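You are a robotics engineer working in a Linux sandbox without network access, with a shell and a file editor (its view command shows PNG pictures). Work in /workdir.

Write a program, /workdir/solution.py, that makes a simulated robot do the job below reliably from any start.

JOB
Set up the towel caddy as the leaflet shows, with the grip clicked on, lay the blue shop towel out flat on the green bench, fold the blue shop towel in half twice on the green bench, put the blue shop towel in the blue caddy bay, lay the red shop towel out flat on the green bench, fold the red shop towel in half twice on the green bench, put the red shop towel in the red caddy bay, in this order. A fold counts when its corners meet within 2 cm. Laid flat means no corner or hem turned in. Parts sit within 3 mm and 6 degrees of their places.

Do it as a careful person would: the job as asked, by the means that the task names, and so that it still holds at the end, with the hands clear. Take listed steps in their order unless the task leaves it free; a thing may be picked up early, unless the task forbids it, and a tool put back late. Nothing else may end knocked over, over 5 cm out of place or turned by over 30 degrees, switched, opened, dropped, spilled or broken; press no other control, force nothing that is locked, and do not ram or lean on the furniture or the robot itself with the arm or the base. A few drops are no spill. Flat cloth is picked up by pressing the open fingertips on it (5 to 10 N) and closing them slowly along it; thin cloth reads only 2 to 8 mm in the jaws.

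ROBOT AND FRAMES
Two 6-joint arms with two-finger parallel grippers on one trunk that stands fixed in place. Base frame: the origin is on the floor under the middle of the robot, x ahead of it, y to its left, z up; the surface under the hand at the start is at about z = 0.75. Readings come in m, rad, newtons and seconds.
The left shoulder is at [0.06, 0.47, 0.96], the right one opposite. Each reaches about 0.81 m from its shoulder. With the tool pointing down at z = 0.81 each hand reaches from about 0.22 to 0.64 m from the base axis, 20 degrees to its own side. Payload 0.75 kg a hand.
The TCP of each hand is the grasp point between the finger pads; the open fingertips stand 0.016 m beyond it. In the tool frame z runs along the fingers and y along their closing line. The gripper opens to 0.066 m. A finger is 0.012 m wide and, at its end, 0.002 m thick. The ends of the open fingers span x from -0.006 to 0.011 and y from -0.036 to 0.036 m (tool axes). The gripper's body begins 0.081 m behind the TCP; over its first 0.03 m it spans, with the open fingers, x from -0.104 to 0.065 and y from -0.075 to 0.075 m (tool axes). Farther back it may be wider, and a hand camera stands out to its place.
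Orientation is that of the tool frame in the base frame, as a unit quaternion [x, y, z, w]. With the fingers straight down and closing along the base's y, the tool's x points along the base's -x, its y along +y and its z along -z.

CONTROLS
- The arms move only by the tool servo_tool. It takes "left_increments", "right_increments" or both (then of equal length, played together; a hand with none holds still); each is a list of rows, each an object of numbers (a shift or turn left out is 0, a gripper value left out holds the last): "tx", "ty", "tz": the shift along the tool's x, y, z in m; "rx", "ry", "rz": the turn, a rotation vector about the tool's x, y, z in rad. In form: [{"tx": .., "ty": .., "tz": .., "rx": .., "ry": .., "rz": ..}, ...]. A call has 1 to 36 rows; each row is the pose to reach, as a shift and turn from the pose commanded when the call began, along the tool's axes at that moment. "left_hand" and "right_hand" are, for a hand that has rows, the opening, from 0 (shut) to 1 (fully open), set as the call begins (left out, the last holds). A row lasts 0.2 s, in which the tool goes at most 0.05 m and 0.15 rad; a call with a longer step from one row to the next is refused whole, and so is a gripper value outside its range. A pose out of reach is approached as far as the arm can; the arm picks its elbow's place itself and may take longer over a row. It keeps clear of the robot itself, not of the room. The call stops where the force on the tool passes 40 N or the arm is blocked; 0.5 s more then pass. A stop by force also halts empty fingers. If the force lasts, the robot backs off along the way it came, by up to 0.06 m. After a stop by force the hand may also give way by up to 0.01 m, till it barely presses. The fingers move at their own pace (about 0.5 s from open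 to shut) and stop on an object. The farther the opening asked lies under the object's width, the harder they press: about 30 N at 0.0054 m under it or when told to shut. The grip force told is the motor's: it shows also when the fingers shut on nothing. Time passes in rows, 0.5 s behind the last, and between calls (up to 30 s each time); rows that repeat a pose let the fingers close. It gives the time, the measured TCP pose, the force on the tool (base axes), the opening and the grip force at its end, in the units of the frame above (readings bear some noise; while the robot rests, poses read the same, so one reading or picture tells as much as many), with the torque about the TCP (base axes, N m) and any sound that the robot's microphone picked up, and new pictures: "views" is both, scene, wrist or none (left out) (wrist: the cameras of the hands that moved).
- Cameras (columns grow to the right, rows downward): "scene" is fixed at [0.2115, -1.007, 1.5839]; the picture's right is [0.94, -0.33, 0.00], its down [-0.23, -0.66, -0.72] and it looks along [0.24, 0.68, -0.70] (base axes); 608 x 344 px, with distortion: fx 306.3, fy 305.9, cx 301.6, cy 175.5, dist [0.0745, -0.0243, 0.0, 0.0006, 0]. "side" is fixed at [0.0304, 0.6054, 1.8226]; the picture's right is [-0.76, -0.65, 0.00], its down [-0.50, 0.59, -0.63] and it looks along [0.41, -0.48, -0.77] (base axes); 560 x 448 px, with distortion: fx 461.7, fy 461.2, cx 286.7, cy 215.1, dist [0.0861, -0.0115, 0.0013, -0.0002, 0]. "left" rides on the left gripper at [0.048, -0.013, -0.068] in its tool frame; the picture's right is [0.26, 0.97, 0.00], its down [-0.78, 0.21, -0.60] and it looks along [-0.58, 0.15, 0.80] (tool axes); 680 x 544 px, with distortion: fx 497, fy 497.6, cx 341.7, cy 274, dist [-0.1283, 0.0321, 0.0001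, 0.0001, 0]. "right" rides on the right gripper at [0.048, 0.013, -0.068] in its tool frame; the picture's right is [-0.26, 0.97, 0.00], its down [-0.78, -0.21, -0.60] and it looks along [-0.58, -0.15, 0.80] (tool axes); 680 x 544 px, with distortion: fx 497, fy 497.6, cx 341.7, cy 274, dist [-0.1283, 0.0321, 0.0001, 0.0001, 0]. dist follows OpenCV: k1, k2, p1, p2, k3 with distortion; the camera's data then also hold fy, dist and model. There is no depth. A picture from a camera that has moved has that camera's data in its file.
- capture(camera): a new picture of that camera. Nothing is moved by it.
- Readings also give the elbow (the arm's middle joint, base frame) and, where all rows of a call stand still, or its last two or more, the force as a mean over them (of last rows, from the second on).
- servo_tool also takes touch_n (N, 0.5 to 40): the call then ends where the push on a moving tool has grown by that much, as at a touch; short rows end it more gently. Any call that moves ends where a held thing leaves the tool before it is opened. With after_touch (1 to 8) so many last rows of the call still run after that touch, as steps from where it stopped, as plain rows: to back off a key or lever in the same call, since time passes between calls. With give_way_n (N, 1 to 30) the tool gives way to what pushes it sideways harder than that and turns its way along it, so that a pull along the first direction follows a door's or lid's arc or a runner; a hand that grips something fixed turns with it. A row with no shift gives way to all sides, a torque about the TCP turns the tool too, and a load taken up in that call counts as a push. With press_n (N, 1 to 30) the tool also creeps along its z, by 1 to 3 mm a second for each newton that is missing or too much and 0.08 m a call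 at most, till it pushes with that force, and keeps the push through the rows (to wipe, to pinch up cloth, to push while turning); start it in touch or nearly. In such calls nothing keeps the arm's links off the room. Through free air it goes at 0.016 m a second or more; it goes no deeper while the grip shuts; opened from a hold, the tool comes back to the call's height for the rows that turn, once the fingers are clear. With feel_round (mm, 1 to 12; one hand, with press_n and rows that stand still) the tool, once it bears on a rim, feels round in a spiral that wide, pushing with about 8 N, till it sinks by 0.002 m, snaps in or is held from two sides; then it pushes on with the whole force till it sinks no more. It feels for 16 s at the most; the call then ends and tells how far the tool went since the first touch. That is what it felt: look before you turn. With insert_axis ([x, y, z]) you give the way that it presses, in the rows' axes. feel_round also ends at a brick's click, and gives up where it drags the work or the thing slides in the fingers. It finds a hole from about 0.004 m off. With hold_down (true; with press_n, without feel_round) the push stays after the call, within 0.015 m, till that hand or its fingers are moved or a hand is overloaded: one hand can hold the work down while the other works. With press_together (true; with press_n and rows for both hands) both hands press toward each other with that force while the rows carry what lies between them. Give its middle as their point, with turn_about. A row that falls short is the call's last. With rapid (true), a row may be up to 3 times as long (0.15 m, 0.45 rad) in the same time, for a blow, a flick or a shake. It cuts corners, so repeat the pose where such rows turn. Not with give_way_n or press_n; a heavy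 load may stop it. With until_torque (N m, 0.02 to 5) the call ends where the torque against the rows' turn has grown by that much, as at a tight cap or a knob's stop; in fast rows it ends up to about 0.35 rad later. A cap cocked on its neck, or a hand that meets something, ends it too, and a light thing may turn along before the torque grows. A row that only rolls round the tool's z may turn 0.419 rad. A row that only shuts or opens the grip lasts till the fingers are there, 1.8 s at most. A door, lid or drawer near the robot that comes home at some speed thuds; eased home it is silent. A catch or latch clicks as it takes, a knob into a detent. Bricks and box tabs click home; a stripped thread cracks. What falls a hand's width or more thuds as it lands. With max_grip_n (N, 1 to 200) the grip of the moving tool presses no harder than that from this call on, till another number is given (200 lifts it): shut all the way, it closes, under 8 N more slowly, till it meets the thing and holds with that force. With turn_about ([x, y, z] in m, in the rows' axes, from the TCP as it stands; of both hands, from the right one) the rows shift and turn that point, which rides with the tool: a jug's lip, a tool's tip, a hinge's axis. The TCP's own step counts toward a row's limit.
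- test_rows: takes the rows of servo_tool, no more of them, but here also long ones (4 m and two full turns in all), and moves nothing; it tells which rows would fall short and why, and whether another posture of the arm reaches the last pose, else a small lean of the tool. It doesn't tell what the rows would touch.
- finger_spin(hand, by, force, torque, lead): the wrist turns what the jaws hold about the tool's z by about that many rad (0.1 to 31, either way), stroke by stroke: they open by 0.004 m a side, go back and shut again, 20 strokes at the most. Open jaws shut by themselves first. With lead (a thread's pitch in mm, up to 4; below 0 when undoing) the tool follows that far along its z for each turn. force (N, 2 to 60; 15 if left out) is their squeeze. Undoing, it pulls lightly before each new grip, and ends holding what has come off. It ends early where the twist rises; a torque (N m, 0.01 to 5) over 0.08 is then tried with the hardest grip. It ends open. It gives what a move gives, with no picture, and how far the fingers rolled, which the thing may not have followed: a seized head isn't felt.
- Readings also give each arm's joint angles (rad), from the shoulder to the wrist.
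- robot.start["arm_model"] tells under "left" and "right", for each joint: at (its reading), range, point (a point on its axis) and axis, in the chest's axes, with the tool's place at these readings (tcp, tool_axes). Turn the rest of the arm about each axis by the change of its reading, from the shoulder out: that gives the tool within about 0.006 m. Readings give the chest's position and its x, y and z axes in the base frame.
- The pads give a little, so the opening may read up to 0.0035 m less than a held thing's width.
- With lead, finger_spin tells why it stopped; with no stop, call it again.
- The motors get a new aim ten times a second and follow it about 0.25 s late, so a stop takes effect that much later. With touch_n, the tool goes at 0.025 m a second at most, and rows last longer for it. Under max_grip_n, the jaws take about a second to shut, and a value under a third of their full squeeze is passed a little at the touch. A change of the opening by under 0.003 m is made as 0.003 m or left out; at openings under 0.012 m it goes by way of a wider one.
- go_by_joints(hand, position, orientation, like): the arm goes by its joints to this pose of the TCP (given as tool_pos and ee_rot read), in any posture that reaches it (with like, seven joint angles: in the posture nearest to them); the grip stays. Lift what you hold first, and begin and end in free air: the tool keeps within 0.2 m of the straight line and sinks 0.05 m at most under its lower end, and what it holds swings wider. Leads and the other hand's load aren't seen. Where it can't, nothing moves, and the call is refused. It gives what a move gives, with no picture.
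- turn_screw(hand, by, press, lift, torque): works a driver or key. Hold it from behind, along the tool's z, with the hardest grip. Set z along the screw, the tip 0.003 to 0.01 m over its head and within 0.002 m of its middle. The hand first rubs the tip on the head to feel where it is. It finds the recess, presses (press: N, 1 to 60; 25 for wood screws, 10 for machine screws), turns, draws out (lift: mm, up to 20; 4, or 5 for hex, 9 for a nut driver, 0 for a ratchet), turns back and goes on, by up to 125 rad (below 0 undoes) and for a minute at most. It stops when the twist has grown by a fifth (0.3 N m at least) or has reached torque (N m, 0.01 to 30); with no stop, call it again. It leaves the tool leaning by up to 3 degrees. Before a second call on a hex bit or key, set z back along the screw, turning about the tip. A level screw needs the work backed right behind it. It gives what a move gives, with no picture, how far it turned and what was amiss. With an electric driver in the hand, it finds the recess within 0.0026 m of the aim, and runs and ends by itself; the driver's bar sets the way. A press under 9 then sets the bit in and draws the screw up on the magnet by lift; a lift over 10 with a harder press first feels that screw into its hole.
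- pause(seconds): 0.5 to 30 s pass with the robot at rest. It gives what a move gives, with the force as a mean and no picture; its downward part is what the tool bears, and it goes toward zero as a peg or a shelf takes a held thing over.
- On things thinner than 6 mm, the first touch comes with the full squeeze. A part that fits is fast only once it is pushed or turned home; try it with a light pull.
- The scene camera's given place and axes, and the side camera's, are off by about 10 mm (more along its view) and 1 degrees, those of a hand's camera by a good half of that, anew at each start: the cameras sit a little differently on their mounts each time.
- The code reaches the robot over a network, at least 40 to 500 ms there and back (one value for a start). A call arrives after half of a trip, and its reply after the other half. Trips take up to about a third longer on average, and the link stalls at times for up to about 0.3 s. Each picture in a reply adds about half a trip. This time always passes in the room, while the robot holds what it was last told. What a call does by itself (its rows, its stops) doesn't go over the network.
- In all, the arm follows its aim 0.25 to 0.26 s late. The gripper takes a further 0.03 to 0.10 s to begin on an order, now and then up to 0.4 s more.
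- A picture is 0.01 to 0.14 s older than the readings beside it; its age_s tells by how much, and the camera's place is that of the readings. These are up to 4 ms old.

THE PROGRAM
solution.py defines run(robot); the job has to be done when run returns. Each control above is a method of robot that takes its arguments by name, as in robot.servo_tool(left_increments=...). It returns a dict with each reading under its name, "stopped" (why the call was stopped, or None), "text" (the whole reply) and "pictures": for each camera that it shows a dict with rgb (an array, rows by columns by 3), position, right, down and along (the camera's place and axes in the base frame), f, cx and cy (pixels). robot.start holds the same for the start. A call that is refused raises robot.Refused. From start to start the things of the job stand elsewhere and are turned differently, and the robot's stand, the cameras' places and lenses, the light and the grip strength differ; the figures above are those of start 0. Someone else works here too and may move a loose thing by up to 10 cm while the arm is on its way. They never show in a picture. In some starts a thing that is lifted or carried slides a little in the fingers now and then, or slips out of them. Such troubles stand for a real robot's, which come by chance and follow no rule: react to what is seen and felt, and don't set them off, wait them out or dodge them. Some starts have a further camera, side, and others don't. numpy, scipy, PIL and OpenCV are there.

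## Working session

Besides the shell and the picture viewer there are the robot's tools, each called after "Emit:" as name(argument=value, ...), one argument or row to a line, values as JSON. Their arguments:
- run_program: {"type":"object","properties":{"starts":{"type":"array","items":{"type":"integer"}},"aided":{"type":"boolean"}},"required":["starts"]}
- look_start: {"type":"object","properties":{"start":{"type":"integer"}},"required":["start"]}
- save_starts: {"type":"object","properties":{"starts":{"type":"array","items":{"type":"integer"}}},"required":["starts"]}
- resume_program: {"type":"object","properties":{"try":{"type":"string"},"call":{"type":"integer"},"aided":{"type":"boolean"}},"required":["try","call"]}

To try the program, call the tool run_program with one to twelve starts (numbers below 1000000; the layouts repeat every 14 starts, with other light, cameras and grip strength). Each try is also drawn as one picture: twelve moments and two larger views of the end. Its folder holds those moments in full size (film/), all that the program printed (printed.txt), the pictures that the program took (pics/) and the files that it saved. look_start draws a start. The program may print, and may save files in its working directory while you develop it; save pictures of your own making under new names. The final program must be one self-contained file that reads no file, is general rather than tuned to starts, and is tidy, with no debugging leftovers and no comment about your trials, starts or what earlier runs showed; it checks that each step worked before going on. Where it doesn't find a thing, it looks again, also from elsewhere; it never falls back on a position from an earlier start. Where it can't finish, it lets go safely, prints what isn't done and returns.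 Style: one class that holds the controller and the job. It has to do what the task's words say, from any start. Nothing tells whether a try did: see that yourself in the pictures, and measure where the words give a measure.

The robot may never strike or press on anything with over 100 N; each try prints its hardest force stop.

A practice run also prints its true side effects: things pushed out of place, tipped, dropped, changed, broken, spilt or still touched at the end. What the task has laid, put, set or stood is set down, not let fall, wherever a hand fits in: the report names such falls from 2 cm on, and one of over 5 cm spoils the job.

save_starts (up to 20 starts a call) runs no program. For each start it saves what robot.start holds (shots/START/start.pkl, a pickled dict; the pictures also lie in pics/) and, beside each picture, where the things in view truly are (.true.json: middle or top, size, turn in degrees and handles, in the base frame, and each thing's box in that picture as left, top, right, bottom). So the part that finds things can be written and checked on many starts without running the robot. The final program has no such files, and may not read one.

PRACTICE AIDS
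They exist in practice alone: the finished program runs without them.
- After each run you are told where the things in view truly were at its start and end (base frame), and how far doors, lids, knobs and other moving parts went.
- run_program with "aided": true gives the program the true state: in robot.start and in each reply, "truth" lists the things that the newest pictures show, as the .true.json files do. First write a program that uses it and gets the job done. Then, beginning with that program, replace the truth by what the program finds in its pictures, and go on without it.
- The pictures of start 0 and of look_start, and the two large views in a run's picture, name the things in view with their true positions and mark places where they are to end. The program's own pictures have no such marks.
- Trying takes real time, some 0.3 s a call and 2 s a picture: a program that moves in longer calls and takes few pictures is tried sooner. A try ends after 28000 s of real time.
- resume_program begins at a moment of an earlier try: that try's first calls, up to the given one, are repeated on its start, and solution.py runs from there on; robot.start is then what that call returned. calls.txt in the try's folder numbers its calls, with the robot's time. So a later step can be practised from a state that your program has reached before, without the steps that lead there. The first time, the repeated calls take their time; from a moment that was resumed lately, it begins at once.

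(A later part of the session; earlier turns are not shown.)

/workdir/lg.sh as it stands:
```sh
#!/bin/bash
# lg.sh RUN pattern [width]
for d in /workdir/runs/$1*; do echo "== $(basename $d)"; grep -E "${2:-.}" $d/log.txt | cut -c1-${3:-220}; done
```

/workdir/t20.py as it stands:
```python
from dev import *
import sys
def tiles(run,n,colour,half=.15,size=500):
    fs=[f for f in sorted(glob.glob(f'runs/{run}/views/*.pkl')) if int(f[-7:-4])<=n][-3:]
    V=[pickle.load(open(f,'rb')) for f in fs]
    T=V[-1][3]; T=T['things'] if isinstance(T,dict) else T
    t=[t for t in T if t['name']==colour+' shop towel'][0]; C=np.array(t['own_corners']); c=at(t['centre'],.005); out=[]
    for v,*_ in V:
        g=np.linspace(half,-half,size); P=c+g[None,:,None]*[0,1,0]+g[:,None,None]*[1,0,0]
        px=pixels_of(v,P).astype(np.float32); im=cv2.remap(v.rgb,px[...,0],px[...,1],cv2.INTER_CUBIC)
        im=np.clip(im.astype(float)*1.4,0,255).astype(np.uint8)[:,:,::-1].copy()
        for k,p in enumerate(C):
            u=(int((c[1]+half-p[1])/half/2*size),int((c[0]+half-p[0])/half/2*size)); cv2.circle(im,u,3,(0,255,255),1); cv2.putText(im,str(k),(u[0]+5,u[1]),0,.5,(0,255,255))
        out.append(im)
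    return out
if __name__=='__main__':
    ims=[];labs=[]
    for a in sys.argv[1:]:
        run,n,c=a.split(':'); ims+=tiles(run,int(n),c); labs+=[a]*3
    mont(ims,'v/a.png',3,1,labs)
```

```bash
cd /workdir && for k in 17 19 20 23 24 25; do ./lg.sh 043_start$k 'TRUE|towed|pinched|hanging|MISS|TEXT' 250 | grep -v blue | sed 's/SEEN red//; s/sides.*doubt//' | cut -c1-230; done
```

```text
== 043_start17
[82 128s]  area 0.274  [1.3, 1.5, 1.5, 2.2, 2.9] TRUE [[[396, 220, 2], [456, 223, 1], [594, 300, 1], [478, 359, 1]], 0.28, 0.797, 'maxd', 214]
[88 136s] towed [[[-2.4, -0.896, -3.0], [486.5, 406.3, 751.2]]]
[98 152s]  area 0.322  [1.8, 1.8, 2.1, 2.5, 5.0] TRUE [[[405, 213, 4], [459, 229, 1], [589, 320, 1], [487, 414, 1]], 0.32, 0.8, 'maxd', 217]
[116 179s]  area 0.376  [0.1, 0.9, 2.2, 3.1, 3.2] TRUE [[[312, -68, 7], [363, -55, 1], [553, 49, 11], [399, 136, 2]], 0.38, 0.795, 'maxd', 268]
[124 191s] towed [[[1.9, 1.1, -0.122], [290.0, 107.0, 751.2]], [[0.876, 2.5, 2.9], [290.0, -137.0, 751.2]]]
[134 205s]  area 0.422  [1.0, 1.3, 1.5, 2.4, 3.0] TRUE [[[290, -150, 17], [327, -110, 1], [466, 68, 10], [296, 115, 1]], 0.43, 0.794, 'maxd', 280]
[142 215s] pinched [[[0.514, 2.2, -1.9], 0.0009, 0.2], [[3.0, -0.172, 2.4], 0.0024, 0.2]]
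[153 232s]  area 0.416  [0.8, 1.4, 1.7, 2.4, 2.5] TRUE [[[281, -152, 6], [319, -111, 1], [464, 57, 10], [299, 107, 2]], 0.43, 0.793, 'maxd', 278]
== 043_start19
[82 137s]  area 0.275  [0.4, 1.8, 1.8, 2.1, 2.2] TRUE [[[396, 220, 2], [456, 223, 1], [594, 300, 1], [478, 359, 1]], 0.28, 0.797, 'maxd', 214]
[88 146s] towed [[[0.241, -2.0, -0.248], [478.5, 403.9, 751.2]]]
[98 162s]  area 0.318  [1.0, 1.9, 2.3, 2.5, 5.5] TRUE [[[405, 215, 5], [459, 230, 1], [588, 321, 1], [488, 410, 1]], 0.32, 0.8, 'maxd', 212]
[103 169s] MISS None {'left': [-2.0, 0.0, -5.0]}
[104 170s] MISS None {'left': [-2.0, 1.0, -6.0]}
[116 193s]  area 0.39  [0.2, 1.5, 2.2, 2.4, 3.6] TRUE [[[308, -60, 17], [367, -52, 1], [566, 46, 10], [425, 143, 1]], 0.39, 0.795, 'maxd', 279]
[124 206s] towed [[[1.6, 0.526, 1.0], [290.0, 107.0, 751.2]], [[2.3, 4.0, 3.4], [290.0, -137.0, 751.2]]]
[134 222s]  area 0.426  [0.6, 1.1, 1.5, 1.6, 1.8] TRUE [[[292, -147, 22], [341, -111, 1], [467, 81, 9], [302, 112, 1]], 0.43, 0.794, 'maxd', 288]
[142 238s] pinched [[[-0.188, -0.737, 0.0976], 0.0031, 0.2], [[3.2, 2.1, 3.4], 0.0097, 0.25]]
[143 242s] MISS None {'left': [-6.0, -7.0, 1.0], 'right': [-5.0, 4.0, 1.0]}
[143 242s] hanging [0.0031, 0.0024]
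[145 244s] TRUE hanging [[569, -152, 312], [568, -70, 72], [626, 148, 177], [576, 110, 300]] 0.17 1.1 maxd 334
[146 248s] MISS None {'left': [1.0, -5.0, 2.0], 'right': [-0.0, 6.0, 3.0]}
[157 266s]  area 0.578  [0.4, 1.1, 2.8, 2.8, 2.9] TRUE [[[248, -126, 8], [457, -70, 3], [387, 169, 7], [273, 118, 1]], 0.59, 0.792, 'maxd', 326]
== 043_start20
[82 130s]  area 0.274  [0.7, 1.4, 1.4, 2.1, 2.3] TRUE [[[396, 220, 2], [456, 223, 1], [594, 300, 1], [478, 359, 1]], 0.28, 0.797, 'maxd', 214]
[88 138s] towed [[[-0.438, -1.4, -1.2], [484.2, 405.5, 751.2]]]
[98 154s]  area 0.313  [0.1, 1.5, 2.0, 2.1, 4.7] TRUE [[[404, 212, 3], [459, 227, 1], [588, 321, 1], [485, 412, 1]], 0.32, 0.8, 'maxd', 216]
[108 170s] MISS None {'left': [-3.0, 3.0, -16.0]}
[116 184s]  area 0.366  [0.1, 0.9, 1.1, 1.4, 1.9] TRUE [[[283, -97, 1], [334, -75, 1], [522, 12, 9], [367, 103, 1]], 0.37, 0.785, 'maxd', 263]
== 043_start23
[82 123s]  area 0.278  [1.0, 2.4, 2.7, 2.8, 3.5] TRUE [[[396, 220, 2], [456, 223, 1], [594, 300, 1], [478, 359, 1]], 0.28, 0.797, 'maxd', 214]
[88 131s] towed [[[-0.669, -2.4, -1.2], [482.8, 407.2, 751.2]]]
[98 146s]  area 0.325  [1.2, 1.7, 3.0, 5.3, 6.3] TRUE [[[403, 211, 2], [458, 225, 1], [589, 317, 1], [489, 410, 1]], 0.32, 0.799, 'maxd', 217]
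[104 158s] towed [[[1.7, 0.996, 1.4], [335.0, -50.1, 751.2]]]
[114 172s]  area 0.379  [0.4, 1.2, 1.5, 2.1, 2.4] TRUE [[[333, -61, 1], [372, -4, 1], [485, 181, 9], [311, 176, 1]], 0.39, 0.791, 'maxd', 286]
[122 183s] towed [[[3.2, 0.54, 1.3], [290.0, 107.0, 751.2]], [[0.83, 2.3, 2.2], [290.0, -137.0, 751.2]]]
[132 197s]  area 0.398  [0.5, 0.9, 1.1, 1.7, 2.9] TRUE [[[293, -143, 17], [336, -75, 1], [453, 109, 9], [299, 118, 1]], 0.41, 0.791, 'maxd', 299]
[140 207s] pinched [[[0.329, -1.2, 1.1], 0.0, 0.2], [[2.2, 0.981, 3.2], 0.0009, 0.2]]
[151 224s]  area 0.399  [0.8, 1.7, 1.8, 2.0, 2.4] TRUE [[[299, -141, 7], [336, -76, 1], [452, 107, 9], [296, 117, 1]], 0.41, 0.793, 'maxd', 291]
== 043_start24
[82 136s]  area 0.276  [0.8, 1.4, 1.6, 2.3, 2.7] TRUE [[[396, 220, 2], [456, 223, 1], [594, 300, 1], [478, 359, 1]], 0.28, 0.797, 'maxd', 214]
[88 151s] towed [[[-1.3, 1.5, 0.176], [419.4, -85.0, 752.6]]]
[98 169s]  area 0.323  [0.5, 1.2, 2.7, 3.3, 5.3] TRUE [[[503, 112, 13], [451, 101, 1], [307, 59, 1], [414, -78, 2]], 0.34, 0.797, 'maxd', 210]
[106 182s] MISS None {'left': [-1.0, -1.0, -0.0], 'right': [-3.0, 5.0, 2.0]}
[106 182s] towed [[[-1.2, -0.601, -0.143], [490.0, 107.0, 751.2]], [[-3.2, 5.0, 2.1], [490.0, -137.0, 751.2]]]
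[116 199s]  area 0.39  [0.4, 0.9, 1.3, 2.8, 2.9] TRUE [[[490, 121, 21], [444, 96, 1], [330, -3, 1], [466, -130, 2]], 0.4, 0.792, 'maxd', 253]
[124 211s] pinched [[[-2.8, -0.219, -0.863], 0.0082, 0.2], [[-2.3, 3.8, 2.2], 0.002, 0.2]]
[125 216s] hanging [0.0075, 0.002]
[127 217s] TRUE hanging [[237, 126, 321], [222, 52, 74], [285, -142, 125], [269, -130, 292]] 0.13 1.1 maxd 335
[147 256s]  area 0.79  [0.1, 0.3, 1.2, 3.0, 3.0] TRUE [[[568, 127, 1], [323, 38, 4], [393, -117, 1], [602, -116, 1]], 0.78, 0.778, 'maxd', 319]
== 043_start25
[82 136s]  area 0.276  [1.0, 1.2, 1.4, 2.1, 2.2] TRUE [[[396, 220, 2], [456, 223, 1], [594, 300, 1], [478, 359, 1]], 0.28, 0.797, 'maxd', 214]
[88 148s] towed [[[2.5, 3.7, 0.208], [334.9, -49.0, 751.2]]]
[98 166s]  area 0.366  [0.9, 1.1, 1.6, 2.4, 2.5] TRUE [[[338, -61, 4], [367, 5, 1], [478, 189, 10], [327, 173, 1]], 0.38, 0.79, 'maxd', 287]
[106 179s] towed [[[2.2, 1.8, 0.0414], [290.0, 107.0, 751.2]], [[1.4, 3.2, 1.9], [290.0, -137.0, 751.2]]]
[116 194s]  area 0.393  [0.7, 1.3, 1.5, 2.1, 2.4] TRUE [[[295, -138, 17], [324, -73, 1], [453, 104, 10], [305, 124, 2]], 0.4, 0.791, 'maxd', 289]
[124] TEXT ['stopped in row 1 (right hand): the force on the tool passed its limit at 40 N (the readings are from after the stop); the commanded pose is now the measured one']
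[124 206s] pinched [[[-0.191, -0.548, 0.381], 0.0018, 0.2], [[-1.8, -1.8, 0.404], 0.0143, 0.2]]
[127 212s] hanging [0.0015, 0.015]
[129 213s] TRUE hanging [[533, 52, 33], [633, 93, 20], [497, 113, 199], [579, 123, 227]] 0.13 1.1 maxd 226
[149 249s]  area 0.438  [0.6, 1.2, 2.4, 3.4, 3.8] TRUE [[[518, 51, 1], [558, 133, 3], [300, 102, 1], [298, 105, 3]], 0.44, 0.775, 'maxd', 262]
```

View /workdir/v/a.png

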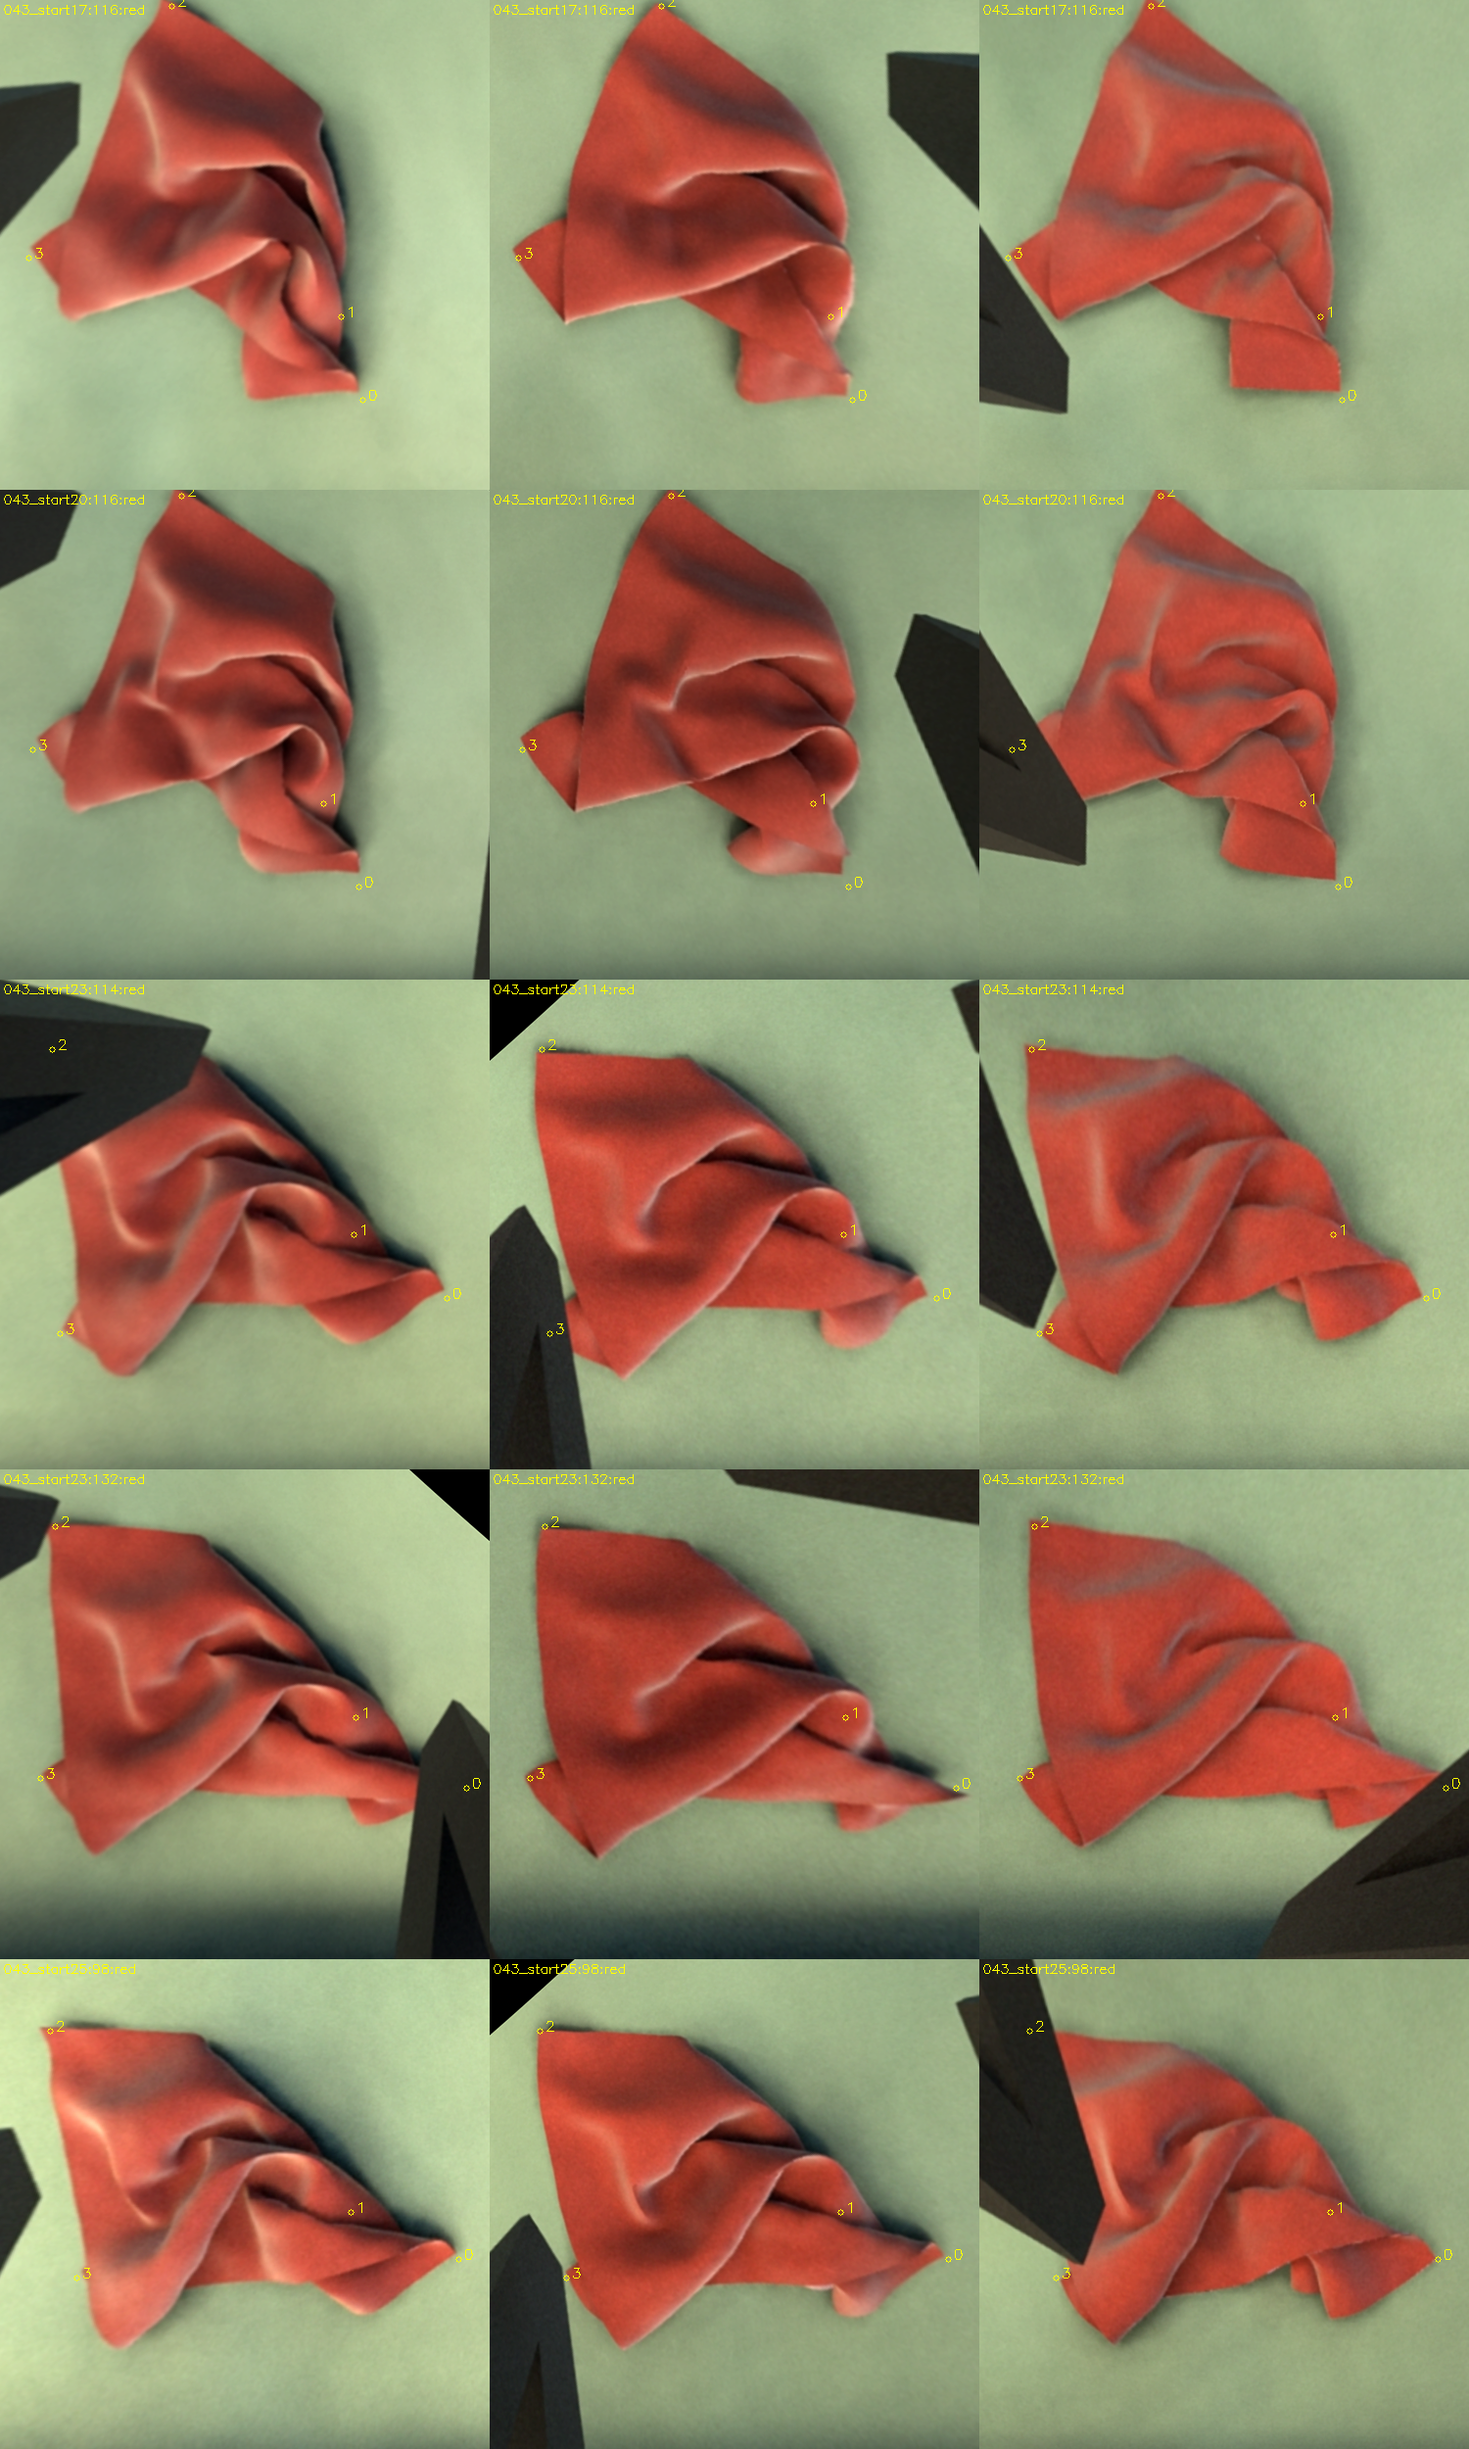

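```bash
cd /workdir && for k in 15 16 27; do ./lg.sh 043_start$k 'TRUE|spans|pinched|widths|swept' 330 | sed 's/SEEN blue//; s/blur.*doubt[^T]*//' | tail -n +4 | cut -c1-200; done
```

```text
[200 355s]  area 0.589 sides [240, 238, 109, 255] TRUE [[[257, 108, 5], [278, 28, 2], [486, -140, 1], [499, 126, 1]], 0.61, 0.778, 'maxd', 338]
[208 373s] pinched [[[-1.3, 0.726, 0.0131], 0.0016, 0.2], [[-2.5, 1.9, 1.2], 0.0031, 0.2]]
[211 378s] TRUE hanging [[233, 130, 49], [215, -128, 54], [227, -151, 300], [226, 127, 305]] 0.07 1.1 maxd 377
[223 402s]  area 0.954 sides [268, 259, 268, 266] TRUE [[[283, 137, 2], [288, -135, 1], [550, -149, 1], [552, 123, 8]], 0.97, 0.761, 'maxd', 391]
[236 424s] swept [[[0.231, -0.324, 0.572], 0.0644], [[0.965, 1.1, 1.4], 0.064]]
[250 444s] swept [[[-2.3, -0.951, -0.219], 0.064], [[-1.7, 3.1, 1.4], 0.064]]
[259 461s]  area 0.962 sides [270, 265, 274, 272] TRUE [[[276, 134, 2], [270, -139, 1], [539, -153, 1], [551, 123, 4]], 0.98, 0.756, 'maxd', 389]
[259 461s] spans 134.9 135.3 32.6 [423.7, 104.3, 750.0]
[259 461s] spans 131.6 134.0 26.5 [413.5, -126.3, 750.0]
[267 479s] pinched [[[-0.356, 0.582, 0.647], 0.0027, 0.35], [[-0.517, 1.4, 1.5], 0.0043, 0.35]]
[268 479s] TRUE pinched [[294, 137, 2], [287, -141, 1], [525, -152, 1], [537, 124, 4]] 0.89 0.773 maxd 370
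[271 484s] TRUE hanging [[499, 124, 25], [489, -142, 29], [501, -149, 28], [508, 126, 26]] 0.08 0.914 maxd 275
[273 488s] TRUE laid [[378, 122, 1], [367, -153, 1], [382, -154, 1], [384, 123, 6]] 0.49 0.771 maxd 277
[273 488s] widths [0.0027, 0.002]
[284 508s]  area 0.509 sides [281, 139, 274, 130] TRUE [[[379, 121, 1], [369, -153, 1], [382, -154, 1], [385, 122, 6]], 0.51, 0.768, 'maxd', 276]
[284 508s] spans 140.3 137.4 33.7 [269.6, -18.0, 750.0]
[284 508s] spans 137.7 138.7 32.6 [370.2, -20.6, 750.0]
[302 540s]  area 0.493 sides [278, 130, 275, 134] TRUE [[[535, -71, 1], [259, -75, 1], [260, -87, 1], [536, -77, 7]], 0.5, 0.766, 'maxd', 277]
[302 540s] spans 138.7 138.4 31.6 [401.4, 27.0, 750.0]
[302 540s] spans 137.9 138.8 33.3 [403.2, -69.5, 750.0]
[310 558s] pinched [[[0.549, -2.7, 1.4], 0.0043, 0.55], [[2.8, 1.6, 2.4], 0.0043, 0.55]]
[311 558s] TRUE pinched [[508, -73, 1], [289, -76, 1], [290, -87, 1], [509, -79, 6]] 0.39 0.779 maxd 220
[314 564s] TRUE hanging [[508, -61, 28], [480, -59, 29], [485, -67, 29], [514, -64, 29]] 0.11 0.916 maxd 34
[316 568s] TRUE laid [[368, -76, 1], [363, -51, 1], [349, -64, 1], [369, -79, 6]] 0.24 0.784 maxd 29
[316 568s] widths [0.0043, 0.0043]
[327 587s]  area 0.265 sides [141, 131, 129, 133] TRUE [[[370, -74, 1], [364, -49, 1], [350, -62, 2], [375, -76, 5]], 0.26, 0.79, 'maxd', 29]
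[341 610s] swept [[[-1.4, 0.903, 0.0776], 0.0043]]
[342 610s] TRUE scooped [[378, -68, 1], [370, -44, 1], [357, -58, 1], [384, -70, 4]] 0.22 0.793 maxd 30
[347 618s] TRUE carried [[349, -203, 58], [340, -211, 67], [333, -251, 75], [345, -196, 55]] 0.09 0.94 maxd 60
[349 624s] TRUE in bay [[363, -318, 7], [352, -332, 7], [330, -375, 7], [359, -312, 10]] 0.21 0.804 maxd 69
[356 634s]  area 0.25 sides [135, 131, 123, 145] TRUE [[[364, -305, 7], [351, -320, 7], [328, -366, 7], [360, -300, 11]], 0.25, 0.804, 'maxd', 73]
[201 325s]  area 0.578 sides [235, 236, 109, 242] TRUE [[[262, 103, 6], [282, 24, 2], [490, -145, 1], [500, 122, 1]], 0.6, 0.779, 'maxd', 337]
[209 336s] pinched [[[-0.932, 0.0436, -0.335], 0.0019, 0.2], [[-0.741, 0.428, 1.6], 0.0021, 0.2]]
[212 341s] TRUE hanging [[234, 114, 49], [213, -135, 56], [235, -170, 300], [232, 116, 303]] 0.07 1.1 maxd 379
[224 365s]  area 0.943 sides [269, 263, 273, 263] TRUE [[[290, 123, 2], [292, -148, 1], [558, -158, 2], [555, 115, 1]], 0.95, 0.764, 'maxd', 388]
[237 384s] swept [[[1.0, -0.632, 1.5], 0.0645], [[1.2, 1.4, 1.9], 0.0638]]
[246 400s]  area 0.954 sides [264, 272, 269, 272] TRUE [[[275, 126, 2], [281, -149, 1], [554, -146, 1], [543, 128, 1]], 0.96, 0.76, 'maxd', 390]
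[246 400s] spans 133.7 131.3 29.6 [414.1, 106.2, 750.0]
[246 400s] spans 132.7 133.6 31.3 [419.5, -126.8, 750.0]
[254 417s] pinched [[[0.481, 0.728, 0.697], 0.0044, 0.35], [[1.8, 3.1, 2.3], 0.004, 0.35]]
[255 417s] TRUE pinched [[292, 129, 2], [301, -149, 1], [542, -146, 1], [531, 130, 1]] 0.88 0.772 maxd 372
[258 422s] TRUE hanging [[505, 122, 24], [492, -149, 26], [506, -155, 24], [509, 121, 32]] 0.09 0.913 maxd 277
[260 426s] TRUE laid [[391, 118, 1], [373, -158, 1], [386, -157, 1], [389, 117, 3]] 0.48 0.771 maxd 277
[260 426s] widths [0.0021, 0.0025]
[271 442s]  area 0.501 sides [284, 132, 274, 133] TRUE [[[391, 118, 1], [373, -159, 1], [386, -157, 1], [389, 117, 3]], 0.49, 0.771, 'maxd', 278]
[271 442s] spans 138.4 141.3 33.7 [269.1, -19.1, 750.0]
[271 442s] spans 137.1 139.1 32.2 [367.5, -20.8, 750.0]
[289 473s]  area 0.49 sides [279, 130, 274, 132] TRUE [[[543, -79, 1], [266, -82, 1], [268, -92, 1], [542, -77, 3]], 0.51, 0.766, 'maxd', 277]
[289 473s] spans 139.1 138.7 33.1 [398.2, 30.1, 750.0]
[289 473s] spans 136.9 138.9 32.0 [403.2, -65.6, 750.0]
[297 490s] pinched [[[2.6, -0.776, 1.5], 0.0046, 0.55], [[3.2, 1.6, 2.9], 0.0042, 0.55]]
[298 490s] TRUE pinched [[514, -84, 1], [295, -79, 1], [297, -86, 1], [513, -78, 3]] 0.4 0.781 maxd 219
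[301 494s] TRUE hanging [[516, -84, 26], [506, -66, 27], [492, -78, 29], [518, -79, 36]] 0.08 0.916 maxd 27
[303 498s] TRUE laid [[378, -90, 1], [366, -81, 2], [359, -92, 2], [363, -87, 6]] 0.22 0.788 maxd 19
[303 498s] widths [0.0044, 0.0038]
[314 515s]  area 0.265 sides [129, 134, 132, 142] TRUE [[[381, -90, 1], [369, -82, 2], [361, -93, 2], [372, -86, 6]], 0.26, 0.774, 'maxd', 20]
[328 536s] swept [[[-2.5, 1.4, 0.449], 0.0065]]
[329 536s] TRUE scooped [[378, -89, 1], [365, -80, 2], [358, -91, 3], [370, -84, 5]] 0.21 0.785 maxd 20
[334 543s] TRUE carried [[408, -189, 56], [403, -199, 70], [397, -237, 66], [408, -189, 74]] 0.08 0.933 maxd 50
[336 548s] TRUE in bay [[398, -308, 7], [392, -325, 8], [397, -327, 7], [398, -324, 9]] 0.21 0.794 maxd 19
[343 558s]  area 0.248 sides [138, 128, 137, 124] TRUE [[[397, -303, 7], [392, -320, 8], [397, -322, 7], [398, -319, 9]], 0.26, 0.787, 'maxd', 19]
[208 335s]  area 0.573 sides [243, 231, 107, 263] TRUE [[[253, 91, 2], [289, 33, 2], [490, -143, 1], [499, 125, 1]], 0.59, 0.778, 'maxd', 333]
[216 353s] pinched [[[-2.4, 2.4, -2.4], 0.0023, 0.2], [[-0.158, 0.345, 1.3], 0.0033, 0.2]]
[219 357s] TRUE hanging [[252, 121, 49], [217, -129, 59], [233, -153, 300], [233, 122, 299]] 0.09 1.1 maxd 372
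[231 380s]  area 0.95 sides [270, 257, 270, 264] TRUE [[[296, 140, 2], [292, -133, 1], [550, -153, 1], [562, 120, 1]], 0.96, 0.761, 'maxd', 388]
[244 400s] swept [[[0.754, 0.738, -0.2], 0.0644], [[3.4, 1.8, 2.1], 0.0644]]
[258 418s] swept [[[-2.3, -1.2, -2.3], 0.0647], [[-1.6, 3.3, 1.6], 0.064]]
[267 435s]  area 0.961 sides [274, 266, 271, 265] TRUE [[[300, 137, 2], [279, -139, 1], [547, -163, 1], [568, 109, 1]], 0.98, 0.758, 'maxd', 389]
[267 435s] spans 134.2 132.3 30.6 [437.6, 102.3, 750.0]
[267 435s] spans 133.8 133.9 28.1 [419.7, -128.0, 750.0]
[275 452s] pinched [[[-0.426, 1.3, -1.1], 0.0026, 0.35], [[-0.0225, 0.298, 1.9], 0.0043, 0.35]]
[276 452s] TRUE pinched [[318, 137, 2], [295, -140, 1], [536, -164, 1], [555, 113, 1]] 0.88 0.768 maxd 372
[279 457s] TRUE hanging [[509, 126, 28], [488, -143, 25], [508, -152, 24], [513, 123, 33]] 0.09 0.916 maxd 278
[281 460s] TRUE laid [[385, 123, 1], [369, -155, 1], [384, -157, 1], [389, 120, 1]] 0.49 0.773 maxd 280
[281 460s] widths [0.0026, 0.002]
[292 477s]  area 0.506 sides [280, 129, 274, 133] TRUE [[[386, 123, 1], [370, -155, 1], [384, -157, 1], [389, 120, 1]], 0.5, 0.771, 'maxd', 280]
[292 477s] spans 141.5 137.1 33.6 [271.2, -15.8, 750.0]
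[292 477s] spans 139.6 136.1 35.6 [371.3, -17.4, 750.0]
[310 508s]  area 0.489 sides [277, 131, 276, 128] TRUE [[[545, -74, 1], [267, -76, 1], [267, -88, 1], [542, -77, 1]], 0.5, 0.766, 'maxd', 278]
[310 508s] spans 138.6 137.5 31.1 [404.2, 29.1, 750.0]
[310 508s] spans 138.3 137.0 35.2 [406.8, -66.6, 750.0]
[318 524s] pinched [[[2.3, -0.497, -0.361], 0.0073, 0.55], [[2.9, 1.8, 3.1], 0.0036, 0.55]]
[319 524s] TRUE pinched [[515, -78, 1], [299, -78, 1], [299, -89, 1], [514, -80, 1]] 0.38 0.779 maxd 216
[322 529s] TRUE hanging [[515, -78, 30], [494, -61, 29], [496, -69, 30], [518, -74, 32]] 0.1 0.919 maxd 27
[324 533s] TRUE laid [[376, -77, 1], [368, -49, 1], [365, -66, 1], [379, -74, 3]] 0.22 0.788 maxd 29
[324 533s] widths [0.0033, 0.0036]
[335 551s]  area 0.259 sides [148, 126, 132, 130] TRUE [[[377, -78, 1], [370, -50, 1], [365, -67, 1], [380, -75, 3]], 0.26, 0.789, 'maxd', 29]
[350 572s] swept [[[-2.2, 1.2, 1.2], 0.0069]]
[351 572s] TRUE scooped [[376, -76, 1], [367, -48, 1], [363, -67, 1], [379, -72, 2]] 0.21 0.794 maxd 29
[356 579s] TRUE carried [[377, -195, 50], [367, -201, 63], [356, -242, 64], [376, -192, 53]] 0.1 0.937 maxd 55
[358 584s] TRUE in bay [[373, -307, 7], [360, -319, 11], [362, -325, 11], [369, -303, 11]] 0.21 0.803 maxd 23
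[365 594s]  area 0.249 sides [129, 131, 140, 130] TRUE [[[371, -290, 7], [358, -303, 8], [361, -310, 8], [367, -286, 9]], 0.25, 0.792, 'maxd', 25]
```

```bash
cd /workdir && python3 t20.py 043_start15:284:blue 043_start15:327:blue 043_start27:292:blue 043_start27:335:blue 2>&1 | tail -3
```

```text
(no output)
```

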